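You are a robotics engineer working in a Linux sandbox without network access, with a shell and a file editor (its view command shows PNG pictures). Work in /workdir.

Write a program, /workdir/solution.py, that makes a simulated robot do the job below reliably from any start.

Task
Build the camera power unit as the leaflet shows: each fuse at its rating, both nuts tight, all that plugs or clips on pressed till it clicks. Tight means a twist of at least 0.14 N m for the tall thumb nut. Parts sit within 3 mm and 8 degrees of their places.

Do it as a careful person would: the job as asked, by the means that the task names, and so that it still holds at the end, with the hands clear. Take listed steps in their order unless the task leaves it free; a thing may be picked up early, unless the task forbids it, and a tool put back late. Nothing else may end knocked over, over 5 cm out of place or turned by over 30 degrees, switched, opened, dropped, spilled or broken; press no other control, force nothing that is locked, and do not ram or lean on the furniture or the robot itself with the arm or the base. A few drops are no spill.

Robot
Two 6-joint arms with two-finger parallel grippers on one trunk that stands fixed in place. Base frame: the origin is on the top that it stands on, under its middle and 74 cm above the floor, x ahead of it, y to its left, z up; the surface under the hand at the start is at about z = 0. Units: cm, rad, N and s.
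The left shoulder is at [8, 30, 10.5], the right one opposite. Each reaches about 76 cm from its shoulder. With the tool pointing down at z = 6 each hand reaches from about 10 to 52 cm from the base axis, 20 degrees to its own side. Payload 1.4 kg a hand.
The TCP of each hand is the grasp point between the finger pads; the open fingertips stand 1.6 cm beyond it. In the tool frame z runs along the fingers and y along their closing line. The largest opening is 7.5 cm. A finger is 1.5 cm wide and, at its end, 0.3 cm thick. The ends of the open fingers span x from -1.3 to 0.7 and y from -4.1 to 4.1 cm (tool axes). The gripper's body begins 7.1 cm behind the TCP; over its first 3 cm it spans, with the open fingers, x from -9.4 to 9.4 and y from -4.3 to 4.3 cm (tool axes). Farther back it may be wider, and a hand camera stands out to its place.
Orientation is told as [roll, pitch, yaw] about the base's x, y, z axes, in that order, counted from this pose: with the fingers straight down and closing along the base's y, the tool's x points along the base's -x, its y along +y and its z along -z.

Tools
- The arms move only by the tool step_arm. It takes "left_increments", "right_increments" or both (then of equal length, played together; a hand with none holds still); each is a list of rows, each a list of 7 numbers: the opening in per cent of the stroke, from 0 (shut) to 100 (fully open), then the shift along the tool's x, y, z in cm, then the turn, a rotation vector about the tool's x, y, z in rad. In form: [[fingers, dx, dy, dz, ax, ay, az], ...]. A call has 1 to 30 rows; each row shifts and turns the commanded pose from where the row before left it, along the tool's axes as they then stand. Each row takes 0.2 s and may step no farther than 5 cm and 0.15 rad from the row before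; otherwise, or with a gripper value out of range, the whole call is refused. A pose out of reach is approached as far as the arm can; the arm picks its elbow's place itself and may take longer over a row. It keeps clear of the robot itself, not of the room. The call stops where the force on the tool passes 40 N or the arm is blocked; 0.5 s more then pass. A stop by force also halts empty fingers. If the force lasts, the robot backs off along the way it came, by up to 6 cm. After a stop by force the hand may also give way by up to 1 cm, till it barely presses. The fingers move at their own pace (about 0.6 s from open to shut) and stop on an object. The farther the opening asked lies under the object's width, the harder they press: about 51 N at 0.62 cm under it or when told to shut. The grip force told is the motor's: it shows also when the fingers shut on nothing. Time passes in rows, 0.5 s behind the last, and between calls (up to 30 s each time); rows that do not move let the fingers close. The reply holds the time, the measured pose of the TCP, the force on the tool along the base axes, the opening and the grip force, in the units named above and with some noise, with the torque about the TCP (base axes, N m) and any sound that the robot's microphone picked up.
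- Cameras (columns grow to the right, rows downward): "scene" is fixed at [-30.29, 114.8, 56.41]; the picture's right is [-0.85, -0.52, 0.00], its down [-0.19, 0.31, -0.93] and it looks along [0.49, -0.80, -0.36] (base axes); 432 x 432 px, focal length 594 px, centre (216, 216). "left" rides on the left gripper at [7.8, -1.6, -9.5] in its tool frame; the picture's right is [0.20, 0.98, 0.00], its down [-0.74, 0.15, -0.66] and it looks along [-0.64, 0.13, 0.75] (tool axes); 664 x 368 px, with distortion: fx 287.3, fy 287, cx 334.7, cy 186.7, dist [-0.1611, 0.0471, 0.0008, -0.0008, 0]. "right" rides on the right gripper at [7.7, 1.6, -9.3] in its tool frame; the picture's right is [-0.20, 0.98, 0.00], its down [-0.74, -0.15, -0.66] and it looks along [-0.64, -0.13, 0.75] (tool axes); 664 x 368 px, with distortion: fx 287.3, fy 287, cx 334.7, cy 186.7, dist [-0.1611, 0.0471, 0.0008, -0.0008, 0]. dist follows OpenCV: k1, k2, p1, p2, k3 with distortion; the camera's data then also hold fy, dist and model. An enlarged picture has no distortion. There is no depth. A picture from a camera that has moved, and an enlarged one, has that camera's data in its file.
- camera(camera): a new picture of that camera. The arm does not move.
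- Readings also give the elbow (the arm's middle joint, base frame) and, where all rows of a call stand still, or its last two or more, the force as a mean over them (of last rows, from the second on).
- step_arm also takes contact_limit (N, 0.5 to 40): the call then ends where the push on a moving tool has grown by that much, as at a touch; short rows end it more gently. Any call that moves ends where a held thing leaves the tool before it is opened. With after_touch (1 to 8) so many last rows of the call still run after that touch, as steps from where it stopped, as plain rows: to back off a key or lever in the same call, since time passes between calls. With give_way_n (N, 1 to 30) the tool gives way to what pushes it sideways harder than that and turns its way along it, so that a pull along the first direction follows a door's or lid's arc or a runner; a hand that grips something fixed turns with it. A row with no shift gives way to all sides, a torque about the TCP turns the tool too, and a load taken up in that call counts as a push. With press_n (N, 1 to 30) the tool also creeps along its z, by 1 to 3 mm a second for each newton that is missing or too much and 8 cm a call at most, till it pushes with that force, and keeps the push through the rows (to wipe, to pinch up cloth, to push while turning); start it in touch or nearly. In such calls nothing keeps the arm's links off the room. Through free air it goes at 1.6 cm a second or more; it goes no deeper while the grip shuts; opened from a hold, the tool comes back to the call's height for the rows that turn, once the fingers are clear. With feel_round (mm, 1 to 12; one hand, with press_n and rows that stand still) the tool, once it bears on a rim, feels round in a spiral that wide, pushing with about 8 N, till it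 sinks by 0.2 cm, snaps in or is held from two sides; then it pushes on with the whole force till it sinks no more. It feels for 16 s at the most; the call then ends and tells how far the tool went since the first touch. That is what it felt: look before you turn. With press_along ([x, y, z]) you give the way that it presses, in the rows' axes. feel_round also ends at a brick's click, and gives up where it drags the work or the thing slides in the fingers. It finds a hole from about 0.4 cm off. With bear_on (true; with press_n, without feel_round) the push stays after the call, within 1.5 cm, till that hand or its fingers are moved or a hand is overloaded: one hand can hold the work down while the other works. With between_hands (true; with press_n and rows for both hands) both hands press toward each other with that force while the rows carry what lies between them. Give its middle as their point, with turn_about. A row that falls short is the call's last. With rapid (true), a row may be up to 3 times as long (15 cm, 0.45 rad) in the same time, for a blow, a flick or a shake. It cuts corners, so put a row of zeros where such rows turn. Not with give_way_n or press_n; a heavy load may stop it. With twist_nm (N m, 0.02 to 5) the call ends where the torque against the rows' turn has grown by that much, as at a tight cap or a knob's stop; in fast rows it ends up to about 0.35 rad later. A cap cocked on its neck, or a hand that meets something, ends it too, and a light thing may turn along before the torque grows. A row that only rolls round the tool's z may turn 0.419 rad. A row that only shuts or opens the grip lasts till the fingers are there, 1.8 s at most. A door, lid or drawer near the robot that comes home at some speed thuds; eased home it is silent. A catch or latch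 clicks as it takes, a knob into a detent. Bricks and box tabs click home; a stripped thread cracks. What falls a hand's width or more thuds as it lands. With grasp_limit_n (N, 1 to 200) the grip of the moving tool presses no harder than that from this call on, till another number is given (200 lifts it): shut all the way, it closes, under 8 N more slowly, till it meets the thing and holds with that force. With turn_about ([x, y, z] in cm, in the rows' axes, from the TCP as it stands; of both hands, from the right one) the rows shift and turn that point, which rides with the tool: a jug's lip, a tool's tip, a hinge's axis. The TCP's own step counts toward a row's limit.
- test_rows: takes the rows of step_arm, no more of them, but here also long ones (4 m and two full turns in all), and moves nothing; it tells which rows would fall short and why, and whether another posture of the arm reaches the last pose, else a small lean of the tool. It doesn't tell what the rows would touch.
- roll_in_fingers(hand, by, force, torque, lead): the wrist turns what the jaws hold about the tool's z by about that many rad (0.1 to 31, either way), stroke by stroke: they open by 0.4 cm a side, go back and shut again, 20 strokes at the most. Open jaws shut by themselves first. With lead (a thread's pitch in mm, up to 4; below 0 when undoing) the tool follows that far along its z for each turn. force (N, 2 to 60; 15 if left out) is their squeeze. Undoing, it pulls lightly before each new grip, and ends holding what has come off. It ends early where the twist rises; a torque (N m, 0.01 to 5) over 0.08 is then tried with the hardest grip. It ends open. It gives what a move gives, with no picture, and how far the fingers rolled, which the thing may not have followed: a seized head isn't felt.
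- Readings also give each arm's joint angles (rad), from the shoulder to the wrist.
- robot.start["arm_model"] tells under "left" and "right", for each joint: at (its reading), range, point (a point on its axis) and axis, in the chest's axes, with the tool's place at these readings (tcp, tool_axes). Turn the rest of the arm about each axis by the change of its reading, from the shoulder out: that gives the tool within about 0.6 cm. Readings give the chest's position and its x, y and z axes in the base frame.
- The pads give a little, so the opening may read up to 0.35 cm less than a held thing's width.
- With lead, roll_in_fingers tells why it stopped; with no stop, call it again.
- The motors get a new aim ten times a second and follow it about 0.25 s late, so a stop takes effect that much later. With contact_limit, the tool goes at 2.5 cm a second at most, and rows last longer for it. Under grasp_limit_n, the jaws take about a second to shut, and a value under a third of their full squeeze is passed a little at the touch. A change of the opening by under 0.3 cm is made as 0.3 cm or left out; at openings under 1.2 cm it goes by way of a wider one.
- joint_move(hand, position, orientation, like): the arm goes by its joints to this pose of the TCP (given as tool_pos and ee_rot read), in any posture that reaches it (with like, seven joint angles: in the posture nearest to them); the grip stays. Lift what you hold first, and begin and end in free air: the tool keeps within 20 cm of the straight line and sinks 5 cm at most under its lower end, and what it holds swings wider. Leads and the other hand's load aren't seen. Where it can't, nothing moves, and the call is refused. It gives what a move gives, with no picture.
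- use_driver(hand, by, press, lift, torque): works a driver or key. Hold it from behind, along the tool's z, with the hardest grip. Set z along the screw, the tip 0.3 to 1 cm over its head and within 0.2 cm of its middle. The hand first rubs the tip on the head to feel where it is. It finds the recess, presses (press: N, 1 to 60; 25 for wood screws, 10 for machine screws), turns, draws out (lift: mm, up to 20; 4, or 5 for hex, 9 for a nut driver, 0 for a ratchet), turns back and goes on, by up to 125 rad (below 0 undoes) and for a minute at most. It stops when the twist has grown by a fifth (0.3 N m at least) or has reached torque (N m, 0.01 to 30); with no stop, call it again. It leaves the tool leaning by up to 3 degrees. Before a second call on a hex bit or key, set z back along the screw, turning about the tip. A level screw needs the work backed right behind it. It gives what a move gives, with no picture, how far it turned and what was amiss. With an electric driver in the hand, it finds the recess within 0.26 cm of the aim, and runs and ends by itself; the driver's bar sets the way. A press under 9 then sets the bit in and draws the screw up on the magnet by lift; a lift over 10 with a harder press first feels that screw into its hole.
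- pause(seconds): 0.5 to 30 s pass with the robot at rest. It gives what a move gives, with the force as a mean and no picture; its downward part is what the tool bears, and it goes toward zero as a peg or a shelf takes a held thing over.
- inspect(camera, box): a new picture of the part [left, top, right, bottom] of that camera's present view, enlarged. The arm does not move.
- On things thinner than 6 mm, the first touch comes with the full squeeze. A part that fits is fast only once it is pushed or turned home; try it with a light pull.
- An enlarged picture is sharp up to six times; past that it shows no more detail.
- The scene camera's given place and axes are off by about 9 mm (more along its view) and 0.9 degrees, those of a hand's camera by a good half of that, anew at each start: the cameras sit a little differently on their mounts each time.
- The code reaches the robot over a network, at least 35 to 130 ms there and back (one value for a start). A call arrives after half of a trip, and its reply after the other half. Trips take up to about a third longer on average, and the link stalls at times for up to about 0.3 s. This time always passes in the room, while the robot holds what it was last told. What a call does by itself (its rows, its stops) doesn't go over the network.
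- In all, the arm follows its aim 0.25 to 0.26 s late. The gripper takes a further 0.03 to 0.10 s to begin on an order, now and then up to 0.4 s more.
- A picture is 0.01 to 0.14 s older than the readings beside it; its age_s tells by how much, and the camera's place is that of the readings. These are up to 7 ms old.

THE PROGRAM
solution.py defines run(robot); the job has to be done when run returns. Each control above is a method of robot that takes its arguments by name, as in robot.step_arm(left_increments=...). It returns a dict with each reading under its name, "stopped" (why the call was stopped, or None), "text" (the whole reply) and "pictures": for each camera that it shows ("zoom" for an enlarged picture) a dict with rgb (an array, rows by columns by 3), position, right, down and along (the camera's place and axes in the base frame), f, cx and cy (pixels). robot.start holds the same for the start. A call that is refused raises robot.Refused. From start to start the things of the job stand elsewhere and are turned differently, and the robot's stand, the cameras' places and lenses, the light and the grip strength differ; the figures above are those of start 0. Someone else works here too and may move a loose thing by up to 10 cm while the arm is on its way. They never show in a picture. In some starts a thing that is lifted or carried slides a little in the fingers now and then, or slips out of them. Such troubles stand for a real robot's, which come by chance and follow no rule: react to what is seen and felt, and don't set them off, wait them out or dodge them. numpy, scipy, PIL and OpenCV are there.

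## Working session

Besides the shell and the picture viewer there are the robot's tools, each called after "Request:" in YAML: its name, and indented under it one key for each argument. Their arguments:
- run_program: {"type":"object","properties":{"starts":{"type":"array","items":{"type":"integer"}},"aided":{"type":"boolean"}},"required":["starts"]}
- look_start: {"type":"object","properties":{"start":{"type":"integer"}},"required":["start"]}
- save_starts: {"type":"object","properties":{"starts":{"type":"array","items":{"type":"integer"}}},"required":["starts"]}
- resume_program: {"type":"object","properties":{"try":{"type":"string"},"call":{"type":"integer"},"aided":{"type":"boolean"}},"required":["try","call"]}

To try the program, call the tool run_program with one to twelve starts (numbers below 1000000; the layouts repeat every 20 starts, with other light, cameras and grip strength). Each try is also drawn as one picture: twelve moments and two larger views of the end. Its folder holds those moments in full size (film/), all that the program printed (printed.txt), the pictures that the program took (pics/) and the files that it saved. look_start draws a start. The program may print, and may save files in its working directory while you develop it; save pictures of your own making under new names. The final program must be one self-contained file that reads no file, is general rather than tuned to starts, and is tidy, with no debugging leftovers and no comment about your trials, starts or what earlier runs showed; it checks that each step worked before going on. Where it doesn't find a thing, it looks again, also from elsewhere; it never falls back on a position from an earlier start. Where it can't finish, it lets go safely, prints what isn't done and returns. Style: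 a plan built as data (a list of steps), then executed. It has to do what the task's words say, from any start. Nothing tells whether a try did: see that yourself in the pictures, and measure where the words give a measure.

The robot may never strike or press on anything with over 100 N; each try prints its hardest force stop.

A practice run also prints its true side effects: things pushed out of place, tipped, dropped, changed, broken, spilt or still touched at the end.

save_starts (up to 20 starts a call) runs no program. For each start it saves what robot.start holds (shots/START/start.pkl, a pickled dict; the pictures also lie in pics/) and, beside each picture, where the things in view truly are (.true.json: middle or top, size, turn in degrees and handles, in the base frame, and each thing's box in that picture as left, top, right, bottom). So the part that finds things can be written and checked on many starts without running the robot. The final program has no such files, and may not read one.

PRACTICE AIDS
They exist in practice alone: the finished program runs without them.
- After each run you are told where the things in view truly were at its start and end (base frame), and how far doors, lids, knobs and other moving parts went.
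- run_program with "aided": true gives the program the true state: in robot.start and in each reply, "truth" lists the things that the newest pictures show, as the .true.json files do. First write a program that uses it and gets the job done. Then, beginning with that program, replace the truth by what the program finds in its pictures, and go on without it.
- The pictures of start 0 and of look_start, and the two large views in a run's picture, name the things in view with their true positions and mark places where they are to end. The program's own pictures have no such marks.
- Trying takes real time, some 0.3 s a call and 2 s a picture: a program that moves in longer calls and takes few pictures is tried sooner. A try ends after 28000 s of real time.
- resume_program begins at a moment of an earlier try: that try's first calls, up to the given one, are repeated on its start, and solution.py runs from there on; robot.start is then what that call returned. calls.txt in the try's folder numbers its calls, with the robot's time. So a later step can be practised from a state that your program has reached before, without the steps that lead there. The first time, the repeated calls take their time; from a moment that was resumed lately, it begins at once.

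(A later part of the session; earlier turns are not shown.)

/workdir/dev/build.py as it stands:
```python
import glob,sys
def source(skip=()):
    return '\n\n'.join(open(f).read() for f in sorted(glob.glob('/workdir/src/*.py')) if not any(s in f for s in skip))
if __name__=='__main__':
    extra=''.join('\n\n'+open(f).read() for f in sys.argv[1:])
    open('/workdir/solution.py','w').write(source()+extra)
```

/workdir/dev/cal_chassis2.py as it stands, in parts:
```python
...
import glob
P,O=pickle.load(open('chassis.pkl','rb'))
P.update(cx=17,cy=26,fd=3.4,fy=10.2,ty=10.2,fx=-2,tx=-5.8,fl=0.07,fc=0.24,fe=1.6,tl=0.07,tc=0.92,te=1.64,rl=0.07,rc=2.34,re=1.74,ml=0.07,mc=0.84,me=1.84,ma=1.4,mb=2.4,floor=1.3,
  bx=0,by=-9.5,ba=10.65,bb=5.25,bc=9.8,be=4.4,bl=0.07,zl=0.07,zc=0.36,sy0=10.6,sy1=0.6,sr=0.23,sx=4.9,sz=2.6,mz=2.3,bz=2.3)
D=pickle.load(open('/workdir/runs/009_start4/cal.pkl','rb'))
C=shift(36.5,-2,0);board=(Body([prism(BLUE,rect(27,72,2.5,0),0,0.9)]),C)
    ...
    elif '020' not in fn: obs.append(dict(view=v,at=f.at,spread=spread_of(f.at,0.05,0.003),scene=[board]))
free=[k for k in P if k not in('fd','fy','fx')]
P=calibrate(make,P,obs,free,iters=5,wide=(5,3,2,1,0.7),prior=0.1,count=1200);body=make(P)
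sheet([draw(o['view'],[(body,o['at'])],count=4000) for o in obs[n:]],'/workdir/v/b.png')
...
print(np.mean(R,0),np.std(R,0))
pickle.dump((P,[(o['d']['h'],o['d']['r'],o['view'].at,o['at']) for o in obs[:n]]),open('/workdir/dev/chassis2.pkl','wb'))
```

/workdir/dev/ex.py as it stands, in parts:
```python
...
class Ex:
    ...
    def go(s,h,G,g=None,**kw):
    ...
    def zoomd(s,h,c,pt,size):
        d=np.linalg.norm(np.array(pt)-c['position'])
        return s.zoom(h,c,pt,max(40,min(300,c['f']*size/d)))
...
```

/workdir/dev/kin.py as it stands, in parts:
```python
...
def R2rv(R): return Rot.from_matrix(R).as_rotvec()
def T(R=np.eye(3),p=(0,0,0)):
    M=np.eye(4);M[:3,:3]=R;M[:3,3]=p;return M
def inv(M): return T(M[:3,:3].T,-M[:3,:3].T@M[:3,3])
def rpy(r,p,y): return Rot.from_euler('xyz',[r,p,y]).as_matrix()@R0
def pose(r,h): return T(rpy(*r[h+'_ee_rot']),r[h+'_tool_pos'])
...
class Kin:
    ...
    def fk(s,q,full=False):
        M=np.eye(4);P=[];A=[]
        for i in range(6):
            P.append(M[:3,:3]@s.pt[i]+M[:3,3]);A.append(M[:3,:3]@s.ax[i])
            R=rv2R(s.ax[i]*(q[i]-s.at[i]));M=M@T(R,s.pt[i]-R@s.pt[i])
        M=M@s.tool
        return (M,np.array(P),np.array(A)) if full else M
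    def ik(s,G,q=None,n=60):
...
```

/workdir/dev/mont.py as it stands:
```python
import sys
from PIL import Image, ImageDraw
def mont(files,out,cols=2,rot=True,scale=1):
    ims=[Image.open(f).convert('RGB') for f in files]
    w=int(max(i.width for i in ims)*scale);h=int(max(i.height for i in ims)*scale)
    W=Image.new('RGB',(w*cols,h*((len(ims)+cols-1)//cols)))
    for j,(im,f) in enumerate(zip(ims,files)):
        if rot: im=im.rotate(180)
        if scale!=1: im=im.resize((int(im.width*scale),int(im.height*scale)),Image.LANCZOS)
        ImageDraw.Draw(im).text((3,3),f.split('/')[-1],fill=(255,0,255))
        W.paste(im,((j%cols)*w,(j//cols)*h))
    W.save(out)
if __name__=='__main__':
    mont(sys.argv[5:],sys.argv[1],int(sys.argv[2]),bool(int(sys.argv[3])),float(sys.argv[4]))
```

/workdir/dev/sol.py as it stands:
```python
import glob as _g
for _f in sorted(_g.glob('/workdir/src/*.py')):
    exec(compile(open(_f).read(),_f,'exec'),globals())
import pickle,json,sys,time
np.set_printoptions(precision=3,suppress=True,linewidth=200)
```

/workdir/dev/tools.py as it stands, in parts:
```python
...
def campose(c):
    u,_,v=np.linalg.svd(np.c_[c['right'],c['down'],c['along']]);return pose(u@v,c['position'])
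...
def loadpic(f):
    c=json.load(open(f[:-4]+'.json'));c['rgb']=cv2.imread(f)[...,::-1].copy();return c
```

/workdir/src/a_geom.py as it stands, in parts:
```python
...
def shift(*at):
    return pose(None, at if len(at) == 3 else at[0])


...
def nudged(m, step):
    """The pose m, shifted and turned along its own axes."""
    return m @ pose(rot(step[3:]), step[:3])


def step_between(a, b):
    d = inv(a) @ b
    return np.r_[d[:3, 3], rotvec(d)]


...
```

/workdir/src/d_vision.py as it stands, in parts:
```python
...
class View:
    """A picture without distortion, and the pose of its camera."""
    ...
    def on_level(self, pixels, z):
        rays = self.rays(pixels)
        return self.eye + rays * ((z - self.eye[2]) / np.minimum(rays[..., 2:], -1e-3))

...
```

View /workdir/v/b.png

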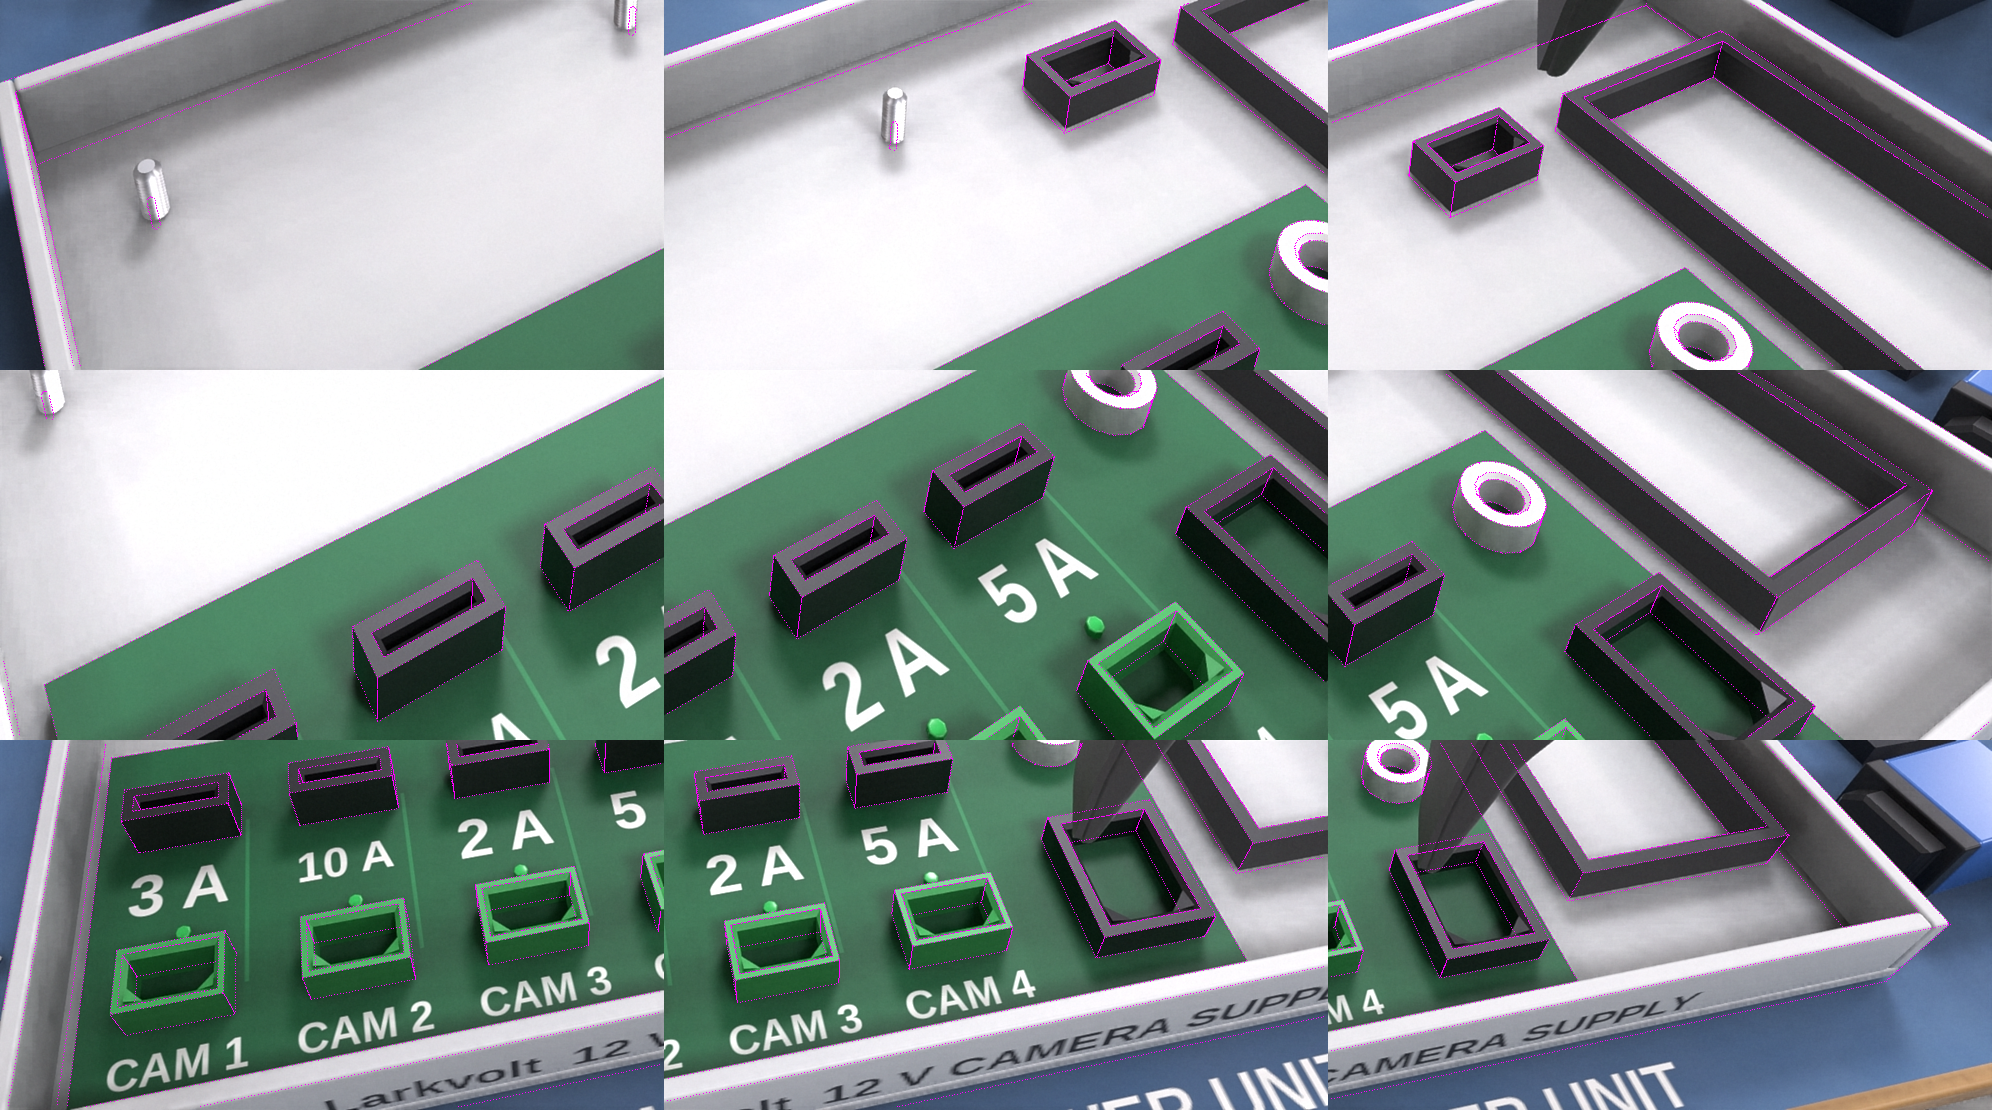

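```bash
cd /workdir/dev; python3 - <<'EOF'
s=open('cal_chassis2.py').read()
s=s.replace("open('chassis.pkl','rb')","open('chassis2.pkl','rb')").replace("open('/workdir/dev/chassis2.pkl','wb')","open('/workdir/dev/chassis3.pkl','wb')")
a=s.index('P.update');b=s.index('D=pickle')
s=s[:a]+"P.update(floor=1.5,bx=0,by=-9.5,ba=10.5,bb=5.1,bc=9.85,be=4.45,bl=0.09,fl=.09,tl=.09,rl=.09,ml=.09,fc=.21,fe=1.55,tc=.87,te=1.59,rc=2.29,re=1.69,mc=.88,me=1.89,sy0=10.3,sy1=0.3,sr=0.22,sx=5.2,sz=2.8)\n"+s[b:]
s=s.replace("free=[k for k in P if k not in('fd','fy','fx')]","""for o,pts in ((obs[n],[(153,213),(149,166)]),(obs[n+1],[(230,140),(231,93)])):
    v=View.__new__(View);v.__dict__.update(o['view'].__dict__);v.at=inv(fit([o['view']],body,o['at'],o['spread']).at)@v.at
    b=v.on_level(np.array([663,369])-pts[0],1.5);print('stud',b,[v.on_level(np.array([663,369])-pts[1],z) for z in (2.6,2.8)])
    P['sx']=b[0];P['sy0' if b[1]>5 else 'sy1']=b[1]
free=[k for k in P if k not in('fd','fy','fx','bl','fl','tl','rl','ml','sr')]""").replace("wide=(5,3,2,1,0.7)","wide=(2,1.5,1,0.7)")
open('cal_chassis3.py','w').write(s)
EOF
python3 cal_chassis3.py | tail -6
cat > armerr.py <<'EOF'
from tools import *
import kin
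P,O=pickle.load(open('chassis3.pkl','rb'))
st=pickle.load(open('/workdir/shots/4/start.pkl','rb'))
C=shift(36.5,-2,0)
for h in ('left','right'):
    K=kin.Kin(st,h);M0=inv(kin.pose(st,h))@campose(st['pictures'][h]);print(M0)
    S=[(np.array(r[h+'_joint angles'])[kin.J],cam,C@inv(at)@cam,r) for hh,r,cam,at in O if hh==h]
    S=[(K.ik(cam@inv(M0),q),cam,true,r) for q,cam,true,r in S]
    for q,cam,true,r in S:
        qt=K.ik(true@inv(M0),q);print(q,np.degrees(qt-q),(true@inv(M0))[:3,3]-(cam@inv(M0))[:3,3])
    def res(x,mode):
        out=[]
        for q,cam,true,r in S:
            M,Pp,A=K.fk(q,True)
            g=np.array([np.cross(M[:3,3]-Pp[i],[0,0,-1])@A[i] for i in range(6)])/30
            d=step_between(K.fk(q+x[:6]+(x[12:18]*g if mode>0 else 0))@nudged(M0,x[6:12]),nudged(EYE,x[18:]*(mode>1))@true)
            out+=list(d*[1,1,1,20,20,20])
        return np.r_[out,x*0.01]
    for mode in (0,1,2):
        r=least_squares(res,np.zeros(24),args=(mode,));e=r.fun[:-24].reshape(-1,6)
        print(h,mode,'rms',e.std(0),'off',np.degrees(r.x[:6]),'mount',r.x[6:9],np.degrees(r.x[9:12]),'flex',np.degrees(r.x[12:18]),'base',r.x[18:21],np.degrees(r.x[21:]))
EOF
python3 armerr.py
```

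```text
iter 1 rms 0.334 support [0.45 0.43 0.44 0.48 0.43 0.43 0.43 0.47 0.49 0.42 0.47 0.39 0.44 0.45 0.47 0.48 0.44 0.44 0.42 0.48 0.44 0.42 0.48 0.41 0.42 0.5  0.45 0.51 0.52 0.53 0.53 0.34 0.42 0.46 0.43 0.38 0.4 ]
iter 2 rms 0.335 support [0.46 0.44 0.45 0.48 0.43 0.42 0.44 0.47 0.47 0.42 0.46 0.39 0.43 0.45 0.45 0.48 0.45 0.43 0.42 0.48 0.42 0.41 0.47 0.4  0.43 0.49 0.45 0.49 0.57 0.53 0.53 0.34 0.42 0.47 0.43 0.38 0.41]
iter 3 rms 0.335 support [0.47 0.44 0.44 0.48 0.44 0.42 0.44 0.48 0.48 0.43 0.47 0.38 0.44 0.44 0.47 0.48 0.44 0.44 0.42 0.49 0.42 0.41 0.47 0.4  0.43 0.5  0.45 0.51 0.58 0.53 0.53 0.34 0.41 0.46 0.43 0.39 0.4 ]
iter 4 rms 0.305 support [0.47 0.44 0.44 0.48 0.45 0.42 0.44 0.47 0.48 0.42 0.46 0.38 0.44 0.44 0.47 0.47 0.45 0.43 0.42 0.48 0.43 0.41 0.48 0.4  0.43 0.5  0.44 0.51 0.57 0.53 0.53 0.34 0.41 0.46 0.43 0.38 0.41]
cx=16.965(3)  cy=25.957(3)  wt=0.374(1)  floor=1.536(2)  px0=-8.011(4)  px1=0.393(1)  py0=-5.493(2)  py1=12.099(2)  pz=2.164(2)  fa=0.807(1)  fb=2.149(1)  fc=0.199(1)  fe=1.545(2)  fz=3.335(2)  ta=1.266(1)  tb=1.988(1)  tx=-5.798(1)  ty=10.199(1)  tc=0.859(1)  te=1.581(2)  tz=3.041(2)  ra=2.884(2)  rb=2.288(2)  rx=-5.499(1)  ry=-3.796(1)  rc=2.279(2)  re=1.681(2)  rz=2.940(2)  ma=1.482(3)  mb=2.485(3)  mx=4.996(3)  my=-3.991(2)  mc=0.876(3)  me=1.882(4)  mz=2.435(3)  ba=10.626(3)  bb=5.239(2)  bx=-0.006(2)  by=-9.392(2)  bc=9.842(3)  be=4.464(2)  bz=2.536(2)  za=0.806(1)  zx=-1.404(1)  zy=-3.796(1)  zc=0.434(1)  zz=2.945(2)  zl=0.091(2)  sy0=10.803(4)  sy1=0.637(4)  sx=5.781(6)  sz=2.750(7)
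[ 0.008 -0.003  0.007 -0.    -0.     0.   ] [0.014 0.015 0.01  0.    0.    0.   ]
[[ 0.204 -0.738 -0.643  7.728]
 [ 0.979  0.154  0.134 -1.564]
 [ 0.    -0.656  0.754 -9.364]
 [ 0.     0.     0.     1.   ]]
[0.749 0.53  1.075 1.372 1.563 1.377] [ 3.119 -1.314 -0.187  0.452  2.719 -2.878] [-1.498 -0.626  0.779]
[ 0.76   0.178  1.536  1.122  1.429 -0.817] [-0.016 -2.126  0.931 -0.514  1.556 -5.959] [0.543 0.536 0.931]
[0.938 0.534 1.199 1.277 1.926 1.556] [ 3.378  0.219 -1.433  1.528  2.309 -2.222] [-1.633 -0.938  0.525]
[0.618 0.328 1.376 1.182 1.248 0.012] [ 1.064 -3.657  3.414 -1.518  2.273 -4.955] [-0.541  0.776  0.369]
[1.013 0.233 1.377 1.253 1.76  0.29 ] [ 2.308 -2.617  1.887 -0.297  2.537 -3.767] [-0.771  0.51   0.752]
[1.033 0.47  1.317 1.139 1.883 0.04 ] [ 1.597 -2.764  2.389 -0.643  2.156 -4.306] [-0.497  0.47   1.032]
[ 0.841  0.405  1.231  1.308  1.534 -0.509] [ 0.723 -2.603  1.836 -0.969  1.904 -5.443] [0.182 0.44  0.928]
[0.73  0.546 1.058 1.373 1.52  1.216] [ 3.144 -1.85   0.635  0.038  2.693 -3.076] [-1.582 -0.526  0.756]
[0.901 0.434 1.063 1.423 1.687 1.262] [ 3.458 -0.962 -0.272  0.652  2.841 -2.551] [-1.611 -0.45   0.621]
[1.132 0.384 1.25  1.337 1.936 0.305] [ 2.285 -2.011  1.307  0.189  2.308 -3.481] [-0.771  0.344  0.922]
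[0.937 0.283 1.382 1.187 1.784 1.488] [ 4.118 -0.432 -0.887  1.132  3.148 -2.264] [-1.847 -0.789  0.589]
[ 1.15   0.468  1.23   1.353  1.962 -0.57 ] [ 0.892 -1.402 -0.548  0.636  1.694 -5.064] [ 0.176 -0.069  1.513]
[0.935 0.464 1.308 1.121 1.737 0.087] [ 1.835 -3.084  2.896 -1.03   2.288 -4.501] [-0.675  0.437  0.892]
[0.856 0.746 0.847 1.44  1.623 0.128] [ 1.592 -3.899  4.613 -2.153  2.193 -4.6  ] [-0.597  0.408  0.882]
left 0 rms [0.085 0.078 0.079 0.094 0.063 0.066] off [ 1.665  0.116 -0.494 -0.723  1.935 -5.698] mount [ 0.094 -0.29  -1.316] [-0.327  1.039 -0.761] flex [0. 0. 0. 0. 0. 0.] base [0. 0. 0.] [0. 0. 0.]
left 1 rms [0.084 0.074 0.086 0.091 0.061 0.054] off [ 1.662  0.55  -1.183 -0.554  1.944 -5.691] mount [ 0.095 -0.347 -1.285] [-0.287  1.058 -0.72 ] flex [-0.    -0.33   0.549 -0.304  0.765  1.627] base [0. 0. 0.] [0. 0. 0.]
left 2 rms [0.042 0.03  0.047 0.019 0.035 0.03 ] off [ 0.837 -0.527  0.913 -1.381  1.372 -7.006] mount [ 0.101 -0.433 -1.244] [-0.201  1.021 -0.848] flex [ 0.     0.399 -0.489  1.005  1.319  1.904] base [ 0.152  0.759 -0.209] [ 0.123  0.602 -0.562]
[[-0.201 -0.738 -0.644  7.833]
 [ 0.979 -0.152 -0.132  1.572]
 [-0.    -0.657  0.754 -9.571]
 [ 0.     0.     0.     1.   ]]
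[ 0.657 -0.063  1.746  1.049  1.401  0.052] [ 2.719 -0.645  1.603 -3.108  4.112  1.642] [ 0.194  0.701 -0.362]
[0.753 0.008 1.591 1.146 1.571 1.311] [ 2.439 -0.77   1.848 -3.148  4.208  1.264] [ 0.213  0.632 -0.358]
[0.705 0.539 1.175 1.314 1.61  1.031] [ 2.148 -0.989  2.634 -3.688  3.706  1.074] [ 0.061  0.73  -0.616]
[0.558 0.475 1.341 1.152 1.304 0.398] [ 2.35  -0.794  2.28  -3.732  3.795  1.283] [ 0.019  0.811 -0.803]
[ 0.542  0.534  1.2    1.308  1.199 -0.187] [ 2.536 -1.227  2.882 -4.075  3.712  1.584] [-0.129  0.866 -0.781]
[1.152 0.459 1.146 1.487 2.028 0.873] [ 1.975  0.208  1.036 -2.67   3.568  1.054] [ 0.101  1.038 -0.336]
[ 0.609  0.325  1.494  1.128  1.237 -0.874] [ 2.879 -0.918  2.246 -3.505  3.961  1.835] [-0.213  0.861 -0.477]
[ 0.728  0.447  1.184  1.403  1.454 -0.748] [ 2.436 -0.991  2.666 -3.51   3.543  1.621] [-0.115  0.796 -0.452]
[0.591 0.324 1.263 1.349 1.388 1.136] [ 2.396 -1.257  2.839 -3.892  4.057  1.271] [ 0.067  0.676 -0.781]
[0.485 0.735 0.932 1.503 1.23  0.68 ] [ 2.198 -2.024  4.514 -5.063  3.688  1.312] [-0.152  0.689 -1.107]
[0.929 0.587 1.045 1.463 1.903 1.249] [ 1.871 -0.562  2.129 -3.232  3.654  0.905] [ 0.193  0.763 -0.41 ]
[0.756 0.032 1.623 1.103 1.62  1.684] [ 2.331 -0.739  1.792 -3.011  4.105  1.011] [ 0.155  0.583 -0.272]
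[0.662 0.286 1.546 1.005 1.46  0.383] [ 2.448 -0.565  1.785 -3.325  3.925  1.244] [ 0.074  0.828 -0.504]
[0.633 0.492 1.096 1.424 1.44  0.811] [ 2.357 -1.361  3.23  -4.123  3.885  1.233] [ 0.015  0.748 -0.802]
right 0 rms [0.126 0.07  0.085 0.079 0.068 0.072] off [ 2.317 -1.025  1.782 -2.687  3.741  1.518] mount [ 0.009 -0.206  0.346] [-0.174  0.245 -0.204] flex [0. 0. 0. 0. 0. 0.] base [0. 0. 0.] [0. 0. 0.]
right 1 rms [0.104 0.057 0.042 0.063 0.058 0.094] off [ 2.298 -1.211  3.073 -2.471  3.697  1.661] mount [ 0.007 -0.286  0.422] [-0.184  0.301 -0.191] flex [ 0.     0.135 -1.701  1.566  0.633  5.534] base [0. 0. 0.] [0. 0. 0.]
right 2 rms [0.034 0.028 0.029 0.021 0.02  0.031] off [ 2.09  -0.634  1.735 -2.044  3.292  0.611] mount [ 0.01  -0.309  0.532] [ 0.032  0.381 -0.093] flex [-0.     0.266 -1.215  1.476  0.883  1.711] base [ 0.084 -0.41   0.104] [0.066 0.459 0.882]
```

```bash
cd /workdir
cat > solution.py <<'EOF'
import sys;sys.path.insert(0,'/workdir/dev')
from ex import *
import time
def run(robot):
    E=Ex(robot);D=[];F=[]
    rng=np.random.default_rng(0)
    h='left';K=E.K[h]
    G=T(rpy(0,0,0),[32,6,9])
    E.go(h,G)
    q=K.ik(G,E.q(h))
    def log(tag):
        qr=K.ik(pose(E.r,h),E.q(h));qc=K.ik(E.cmd[h],E.q(h))
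        D.append((tag,qc,qr,E.r['time_s']));print(tag,E.r['time_s'],(qc-q)*1000,(qr-q)*1000,(qc-qr)*1000,E.r[h+'_ft_force'])
    log('0')
    for s in (1,2,4):
        E.r=robot.pause(seconds=s);log('pause')
    for d in [2]*5+[-2]*10+[4]*5+[30,-30,10,-10]:
        qc=K.ik(E.cmd[h],E.q(h))+d*1e-3
        B=K.fk(qc);Dd=inv(E.cmd[h])@B;E.cmd[h]=B
        E.r=robot.step_arm(left_increments=[[100,*map(float,Dd[:3,3]),*map(float,R2rv(Dd[:3,:3]))]]);log(d)
    for s in (0.5,1,2):
        E.r=robot.pause(seconds=s);log('pause')
    for h,sg in (('left',1),('right',-1)):
        E.go('left',T(rpy(0,-0.3,0),[30,28,16])) if h=='right' else None
        for g in (100,60,25,0):
            E.go(h,T(rpy(0,0,-0.8*sg),[12,sg*12,8]),g=g)
            E.r=robot.pause(seconds=0.6)
            c=E.cam(h);z=E.zoomd(h,c,(pose(E.r,h)@[0,0,0,1])[:3],6)
            F.append(dict(h=h,r={k:v for k,v in E.r.items() if k not in('truth','pictures')},pics=[c,z]))
    pickle.dump((D,F),open('fr.pkl','wb'))
EOF
```

```text
(no output)
```

Request:
run_program:
  starts: [4]
  aided: true

```text
start 4: the program ran to its end; ended at 61 s after 64 calls; force stops 0; side effects: none; picture: runs/010_start4/film.png
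truly, at the start (base frame, cm): supply module middle [48.1, 23.0, 2.3], turned -178.0 degrees; standby block battery middle [45.5, -22.0, 3.5], turned -90.0 degrees; purple blade fuse middle [36.0, 21.0, 1.9], turned -90.0 degrees; terminal block middle [20.0, 6.3, 0.6], turned -133.0 degrees; red blade fuse middle [36.9, 32.4, 1.2], turned -82.0 degrees; terminal block middle [18.5, 10.9, 0.6], turned -7.0 degrees; grey blade fuse middle [32.5, 13.3, 1.2], turned 158.0 degrees; terminal block middle [24.4, 23.8, 0.9], turned 81.0 degrees; orange blade fuse middle [36.0, 25.5, 1.9], turned -90.0 degrees; terminal block middle [46.1, 16.0, 1.5], turned -27.0 degrees; fuse guard middle [29.0, -27.5, 2.4], turned -90.0 degrees; plug-in relay middle [31.2, -18.3, 2.0], turned -85.0 degrees; round buzzer middle [41.6, -30.3, 1.9], turned 35.0 degrees; tamper contact middle [41.7, -43.8, 0.6], turned -93.0 degrees; tall thumb nut middle [49.8, 6.4, 1.8], turned 13.0 degrees; tall thumb nut middle [39.4, 17.7, 1.8], turned -87.0 degrees
truly, at the end (base frame, cm): supply module middle [48.1, 23.0, 2.3], turned -178.0 degrees; standby block battery middle [45.5, -22.0, 3.5], turned -90.0 degrees; purple blade fuse middle [36.0, 21.0, 1.9], turned -90.0 degrees; terminal block middle [20.0, 6.3, 0.6], turned -133.0 degrees; red blade fuse middle [36.9, 32.4, 1.2], turned -82.0 degrees; terminal block middle [18.5, 10.9, 0.6], turned -7.0 degrees; grey blade fuse middle [32.5, 13.3, 1.2], turned 158.0 degrees; terminal block middle [24.4, 23.8, 0.9], turned 81.0 degrees; orange blade fuse middle [36.0, 25.5, 1.9], turned -90.0 degrees; terminal block middle [46.1, 16.0, 1.5], turned -27.0 degrees; fuse guard middle [29.0, -27.5, 2.4], turned -90.0 degrees; plug-in relay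 middle [31.2, -18.3, 2.0], turned -85.0 degrees; round buzzer middle [41.6, -30.3, 1.9], turned 35.0 degrees; tamper contact middle [41.7, -43.8, 0.6], turned -93.0 degrees; tall thumb nut middle [49.8, 6.4, 1.8], turned 13.0 degrees; tall thumb nut middle [39.4, 17.7, 1.8], turned -87.0 degrees
-0.2, -0.9, -0.8]
-2 23.4 [ -9.85 -10.49  -9.49 -10.23  -9.62  -9.98] [ -7.78  -5.91 -10.48  -9.54  -3.85  -2.89] [-2.07 -4.58  0.99 -0.69 -5.77 -7.09] [5.4, -4.0, 1.3]
4 24.2 [-5.85 -6.49 -5.5  -6.22 -5.62 -5.98] [-7.7  -5.65 -7.46 -9.01 -5.64 -7.76] [ 1.85 -0.84  1.97  2.8   0.02  1.77] [-0.8, -0.3, 0.5]
4 24.9 [-1.85 -2.48 -1.51 -2.19 -1.61 -1.99] [-3.73 -1.45 -7.05  0.21 -2.44 -4.73] [ 1.88 -1.03  5.53 -2.41  0.83  2.74] [6.6, -4.3, 2.4]
4 25.7 [2.15 1.49 2.5  1.82 2.41 2.  ] [ 0.4  -2.63  2.32 -2.51 -0.34 -1.59] [1.75 4.12 0.18 4.33 2.75 3.59] [1.9, -1.4, 1.4]
4 26.5 [6.14 5.47 6.51 5.81 6.42 5.98] [ 2.53  3.9   6.47  2.41  0.12 -2.49] [3.61 1.57 0.04 3.39 6.3  8.47] [-2.0, 1.9, -1.4]
4 27.3 [10.14  9.42 10.56  9.76 10.43  9.95] [ 6.2   5.35 14.35  4.63  4.85  6.12] [ 3.94  4.06 -3.78  5.13  5.58  3.84] [-5.6, 4.9, -1.9]
30 28.1 [40.13 39.39 40.55 39.79 40.42 39.92] [38.33 33.88 38.21 35.29 31.82 39.18] [1.81 5.51 2.34 4.5  8.61 0.74] [-3.2, 5.2, -0.8]
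-30 28.9 [10.16  9.32 10.6   9.82 10.53  9.96] [16.73 18.57 12.77 10.92 10.59 18.51] [-6.57 -9.25 -2.17 -1.1  -0.06 -8.56] [4.7, -4.5, -0.4]
10 29.6 [20.17 19.32 20.55 19.88 20.51 19.94] [21.5  20.39 16.41 13.39 16.92 21.31] [-1.33 -1.07  4.14  6.49  3.59 -1.37] [2.5, -2.1, 1.5]
-10 30.4 [10.21  9.24 10.63  9.88 10.63  9.96] [16.48 19.55 10.66 14.6  13.6  20.29] [ -6.28 -10.32  -0.03  -4.72  -2.97 -10.33] [2.8, -3.4, 0.0]
pause 31.6 [10.21  9.24 10.59  9.91 10.65  9.96] [16.47 20.24 10.47 14.71 14.47 18.29] [ -6.26 -11.     0.12  -4.8   -3.82  -8.33] [0.3, -1.2, -0.3]
pause 33.2 [10.21  9.24 10.59  9.91 10.65  9.96] [16.47 20.21 10.13 15.09 14.47 18.29] [ -6.26 -10.97   0.47  -5.18  -3.82  -8.33] [1.1, -1.3, -0.5]
pause 35.8 [10.21  9.24 10.59  9.91 10.65  9.96] [16.09 20.29  9.61 15.54 14.39 19.91] [ -5.88 -11.05   0.98  -5.63  -3.74  -9.95] [0.9, -1.4, -0.2]
left [12. 12.  8.] err [-0.09  0.18  0.04] [-0.11  0.12 -0.57] None []
left [12. 12.  8.] err [-0.03  0.17  0.06] [-0.11  0.17 -0.17] None []
left [12. 12.  8.] err [-0.03  0.18  0.06] [-0.11  0.17 -0.23] None []
left [12. 12.  8.] err [-0.04  0.18  0.06] [-0.11  0.17 -0.23] None []
left [30. 28. 16.] err [ 0.11 -0.1   0.06] [ 0.08  0.29 -0.11] None []
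right [ 12. -12.   8.] err [-0.15 -0.05 -0.08] [ 0.    0.17 -0.06] None []
right [ 12. -12.   8.] err [-0.13 -0.03 -0.05] [-0.11  0.17 -0.06] None []
right [ 12. -12.   8.] err [-0.1  -0.04  0.01] [ 0.    0.29 -0.17] None []
right [ 12. -12.   8.] err [-0.11 -0.04 -0.02] [-0.17  0.   -0.17] None []
```

```bash
cd /workdir; head -34 runs/010_start4/printed.txt; Z=$(ls runs/010_start4/pics/*zoom.png); python3 dev/mont.py v/a.png 2 1 1 $Z
```

```text
left [32.  6.  9.] err [ 0.    0.02 -0.32] [0.11 0.   0.29] None []
0 2.8 [ 0.   -0.04  0.06 -0.04 -0.    0.  ] [ -0.64  -1.68 -10.23  10.66  -1.58  -5.62] [  0.64   1.64  10.3  -10.7    1.58   5.62] [6.8, -3.8, 3.2]
pause 4.4 [ 0.   -0.    0.01 -0.02 -0.    0.  ] [  0.08   0.16 -11.73  11.53  -0.01  -4.9 ] [ -0.08  -0.16  11.74 -11.56   0.     4.91] [0.7, 0.5, 0.7]
pause 6.9 [ 0.    0.02  0.   -0.06 -0.    0.02] [-0.76 -1.93  0.8   2.68 -1.24  1.25] [ 0.77  1.95 -0.8  -2.74  1.24 -1.23] [1.3, -1.0, 1.0]
pause 11.5 [ 0.    0.02  0.   -0.06 -0.    0.02] [-0.6  -2.23  1.63  2.15 -1.24  1.41] [ 0.61  2.25 -1.63 -2.21  1.24 -1.39] [1.7, -0.3, -0.3]
2 12.3 [2.   1.98 2.05 1.9  1.99 2.01] [-0.94 -2.56  5.46  0.66 -0.3   1.07] [ 2.94  4.54 -3.41  1.24  2.29  0.94] [5.4, -3.7, 2.6]
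2 13.1 [4.01 3.97 4.08 3.88 3.99 4.01] [2.14 0.63 5.51 6.47 1.44 4.12] [ 1.86  3.34 -1.43 -2.59  2.56 -0.11] [-8.0, 6.5, -2.8]
2 13.9 [6.01 5.92 6.13 5.86 6.   6.  ] [ 4.16 -0.53  8.82  2.76  2.68  4.15] [ 1.85  6.45 -2.69  3.09  3.32  1.85] [2.0, -0.6, 1.5]
2 14.7 [8.01 7.86 8.22 7.81 8.   7.99] [5.99 0.93 9.9  4.91 5.32 5.98] [ 2.02  6.94 -1.68  2.9   2.69  2.01] [0.7, 0.2, 1.3]
2 15.4 [10.01  9.78 10.35  9.71 10.01  9.99] [ 8.37 -1.14 18.5   2.44  7.19  6.36] [ 1.64 10.92 -8.15  7.27  2.82  3.63] [3.7, -2.9, 2.2]
-2 16.2 [8.01 7.75 8.4  7.68 8.01 7.98] [ 7.56  5.72 12.26  7.59  6.43  5.48] [ 0.45  2.03 -3.86  0.09  1.58  2.5 ] [-2.2, 2.4, -1.1]
-2 17.1 [6.01 5.75 6.41 5.67 6.01 5.99] [8.08 6.59 9.37 1.81 6.25 6.06] [-2.07 -0.85 -2.96  3.86 -0.25 -0.08] [-4.9, 4.0, -2.5]
-2 17.9 [4.02 3.77 4.37 3.71 4.02 3.99] [ 6.7   7.95 -1.14 10.18  6.87  6.7 ] [-2.68 -4.18  5.5  -6.47 -2.84 -2.71] [-2.1, 1.9, -1.1]
-2 18.7 [2.03 1.76 2.38 1.7  2.04 2.  ] [ 3.7   3.66  4.75 -1.72  3.6   5.71] [-1.67 -1.9  -2.38  3.42 -1.56 -3.71] [1.1, -2.7, 1.2]
-2 19.5 [ 0.04 -0.25  0.36 -0.27  0.07  0.  ] [2.55 6.33 0.43 2.73 3.92 4.55] [-2.51 -6.58 -0.06 -3.   -3.85 -4.55] [-1.2, 0.9, -0.6]
-2 20.2 [-1.94 -2.29 -1.62 -2.25 -1.86 -2.  ] [ 1.45  4.82  0.66 -0.67  1.26  3.46] [-3.4  -7.11 -2.28 -1.59 -3.12 -5.46] [-1.2, 0.2, -0.7]
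-2 21.0 [-3.92 -4.32 -3.63 -4.2  -3.8  -4.  ] [-2.13  6.48 -5.13  1.42  0.32  1.88] [ -1.79 -10.8    1.49  -5.63  -4.12  -5.88] [-3.7, 3.5, -3.3]
-2 21.8 [-5.9  -6.41 -5.54 -6.22 -5.74 -6.  ] [-2.61  1.58 -3.88 -6.33  0.41  0.38] [-3.29 -7.99 -1.67  0.1  -6.14 -6.39] [1.1, -1.5, -0.1]
-2 22.6 [-7.86 -8.47 -7.51 -8.2  -7.64 -7.99] [-4.13  2.4  -8.61 -4.88 -2.74 -0.14] [ -3.73 -10.86   1.1   -3.31  -4.9   -7.85] [-0.2, -0.9, -0.8]
-2 23.4 [ -9.85 -10.49  -9.49 -10.23  -9.62  -9.98] [ -7.78  -5.91 -10.48  -9.54  -3.85  -2.89] [-2.07 -4.58  0.99 -0.69 -5.77 -7.09] [5.4, -4.0, 1.3]
4 24.2 [-5.85 -6.49 -5.5  -6.22 -5.62 -5.98] [-7.7  -5.65 -7.46 -9.01 -5.64 -7.76] [ 1.85 -0.84  1.97  2.8   0.02  1.77] [-0.8, -0.3, 0.5]
4 24.9 [-1.85 -2.48 -1.51 -2.19 -1.61 -1.99] [-3.73 -1.45 -7.05  0.21 -2.44 -4.73] [ 1.88 -1.03  5.53 -2.41  0.83  2.74] [6.6, -4.3, 2.4]
4 25.7 [2.15 1.49 2.5  1.82 2.41 2.  ] [ 0.4  -2.63  2.32 -2.51 -0.34 -1.59] [1.75 4.12 0.18 4.33 2.75 3.59] [1.9, -1.4, 1.4]
4 26.5 [6.14 5.47 6.51 5.81 6.42 5.98] [ 2.53  3.9   6.47  2.41  0.12 -2.49] [3.61 1.57 0.04 3.39 6.3  8.47] [-2.0, 1.9, -1.4]
4 27.3 [10.14  9.42 10.56  9.76 10.43  9.95] [ 6.2   5.35 14.35  4.63  4.85  6.12] [ 3.94  4.06 -3.78  5.13  5.58  3.84] [-5.6, 4.9, -1.9]
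30 28.1 [40.13 39.39 40.55 39.79 40.42 39.92] [38.33 33.88 38.21 35.29 31.82 39.18] [1.81 5.51 2.34 4.5  8.61 0.74] [-3.2, 5.2, -0.8]
-30 28.9 [10.16  9.32 10.6   9.82 10.53  9.96] [16.73 18.57 12.77 10.92 10.59 18.51] [-6.57 -9.25 -2.17 -1.1  -0.06 -8.56] [4.7, -4.5, -0.4]
10 29.6 [20.17 19.32 20.55 19.88 20.51 19.94] [21.5  20.39 16.41 13.39 16.92 21.31] [-1.33 -1.07  4.14  6.49  3.59 -1.37] [2.5, -2.1, 1.5]
-10 30.4 [10.21  9.24 10.63  9.88 10.63  9.96] [16.48 19.55 10.66 14.6  13.6  20.29] [ -6.28 -10.32  -0.03  -4.72  -2.97 -10.33] [2.8, -3.4, 0.0]
pause 31.6 [10.21  9.24 10.59  9.91 10.65  9.96] [16.47 20.24 10.47 14.71 14.47 18.29] [ -6.26 -11.     0.12  -4.8   -3.82  -8.33] [0.3, -1.2, -0.3]
pause 33.2 [10.21  9.24 10.59  9.91 10.65  9.96] [16.47 20.21 10.13 15.09 14.47 18.29] [ -6.26 -10.97   0.47  -5.18  -3.82  -8.33] [1.1, -1.3, -0.5]
pause 35.8 [10.21  9.24 10.59  9.91 10.65  9.96] [16.09 20.29  9.61 15.54 14.39 19.91] [ -5.88 -11.05   0.98  -5.63  -3.74  -9.95] [0.9, -1.4, -0.2]
left [12. 12.  8.] err [-0.09  0.18  0.04] [-0.11  0.12 -0.57] None []
left [12. 12.  8.] err [-0.03  0.17  0.06] [-0.11  0.17 -0.17] None []
```

View /workdir/v/a.png

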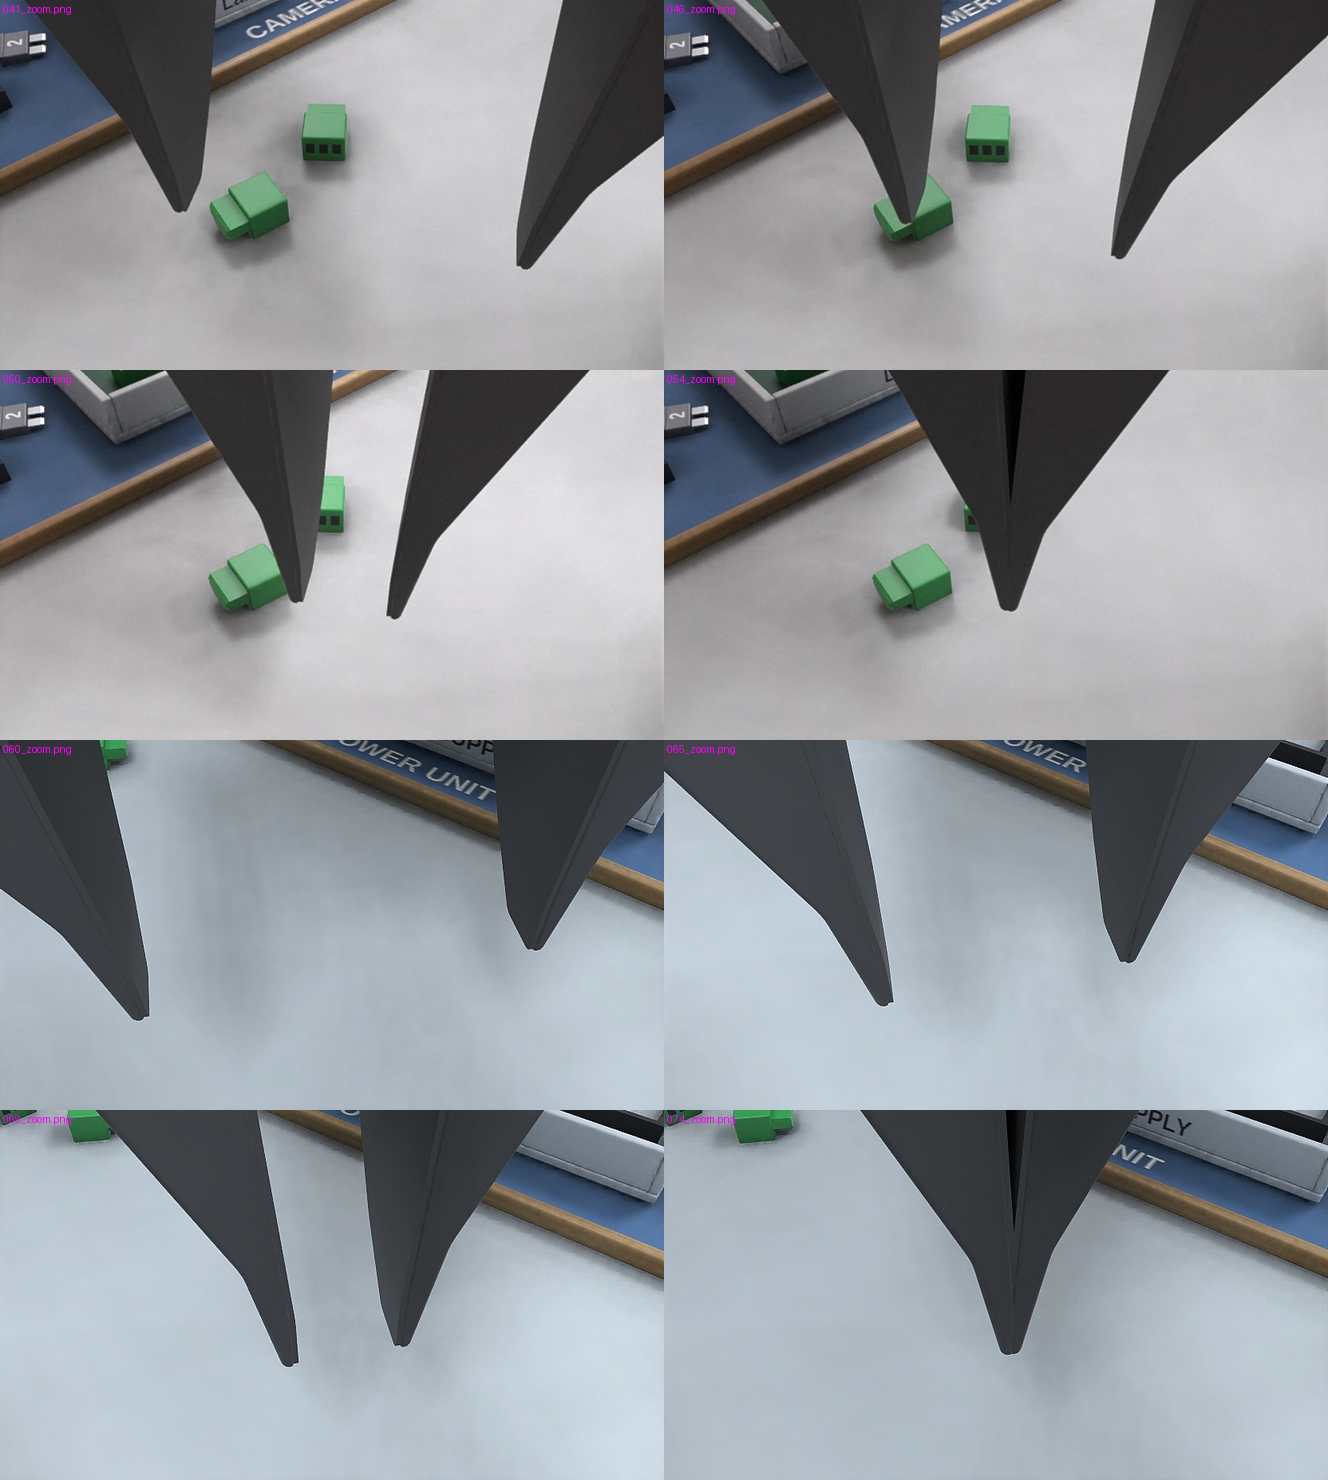

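```bash
cd /workdir/dev; cat > /tmp/t.py <<'EOF'
import sys;sys.path.insert(0,'/workdir/dev')
from tools import *
import kin
np.set_printoptions(precision=1,suppress=True,linewidth=200)
D,F=pickle.load(open('/workdir/runs/010_start4/fr.pkl','rb'))
st=pickle.load(open('/workdir/shots/4/start.pkl','rb'));K=kin.Kin(st,'left')
p0=K.fk(D[0][1])[:3,3]
for tag,qc,qr,t in D:
    print(tag,t,'cmd',(K.fk(qc)[:3,3]-p0)*10,'err mm',(K.fk(qr)[:3,3]-K.fk(qc)[:3,3])*10)
print([(f['r'][f['h']+'_finger_gap'],f['r'][f['h']+'_gripper_force']) for f in F])
EOF
python3 /tmp/t.py
```

```text
0 2.8 cmd [0. 0. 0.] err mm [0.  0.2 3.2]
pause 4.4 cmd [ 0. -0. -0.] err mm [0.1 0.1 2.9]
pause 6.9 cmd [ 0. -0. -0.] err mm [-0.6  0.5  0.6]
pause 11.5 cmd [ 0. -0. -0.] err mm [-0.7  0.5  0.5]
2 12.3 cmd [-1.1  0.3 -1.1] err mm [0.1 0.8 0.8]
2 13.1 cmd [-2.1  0.6 -2.2] err mm [-0.5  0.7  1. ]
2 13.9 cmd [-3.2  0.9 -3.2] err mm [0.2 0.  1.5]
2 14.7 cmd [-4.3  1.2 -4.3] err mm [0.5 0.  1.9]
2 15.4 cmd [-5.4  1.5 -5.3] err mm [-0.   0.3  1.6]
-2 16.2 cmd [-4.3  1.2 -4.3] err mm [-0.8  0.6 -0.1]
-2 17.1 cmd [-3.2  0.9 -3.2] err mm [-0.3 -0.6 -1.1]
-2 17.9 cmd [-2.2  0.6 -2.2] err mm [-0.5 -0.3 -0. ]
-2 18.7 cmd [-1.1  0.3 -1.1] err mm [-0.1 -0.5 -1.3]
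-2 19.5 cmd [-0.  0. -0.] err mm [-0.9  0.2 -2.2]
-2 20.2 cmd [ 1.1 -0.3  1.1] err mm [-1.3 -0.1 -2.9]
-2 21.0 cmd [ 2.1 -0.5  2.2] err mm [-0.9  0.5 -3.2]
-2 21.8 cmd [ 3.2 -0.8  3.3] err mm [-0.6 -0.  -3.2]
-2 22.6 cmd [ 4.2 -1.   4.4] err mm [-0.9 -0.3 -3.4]
-2 23.4 cmd [ 5.3 -1.3  5.6] err mm [ 0.1 -0.1 -1.5]
4 24.2 cmd [ 3.2 -0.8  3.3] err mm [ 1.4 -0.1  0.1]
4 24.9 cmd [ 1.  -0.2  1.1] err mm [1. 0. 1.]
4 25.7 cmd [-1.1  0.3 -1. ] err mm [ 1.  -0.5  1.3]
4 26.5 cmd [-3.3  0.9 -3.2] err mm [ 0.9 -0.1  0.6]
4 27.3 cmd [-5.4  1.6 -5.3] err mm [0.6 0.2 0.5]
30 28.1 cmd [-21.5   6.8 -20.1] err mm [ 0.9 -1.9  2.1]
-30 28.9 cmd [-5.4  1.6 -5.3] err mm [-2.4 -1.4 -3.4]
10 29.6 cmd [-10.8   3.2 -10.4] err mm [ 1.3 -2.5  0.3]
-10 30.4 cmd [-5.4  1.6 -5.2] err mm [-2.2 -0.8 -3.3]
pause 31.6 cmd [-5.4  1.6 -5.2] err mm [-2.2 -0.6 -3.5]
pause 33.2 cmd [-5.4  1.6 -5.2] err mm [-2.2 -0.6 -3.4]
pause 35.8 cmd [-5.4  1.6 -5.2] err mm [-2.1 -0.6 -3.3]
[(7.51, 0.1), (4.49, 0.1), (1.91, 0.2), (0.0, 42.1), (7.51, 0.2), (4.49, 0.1), (1.91, 0.1), (0.0, 42.5)]
```

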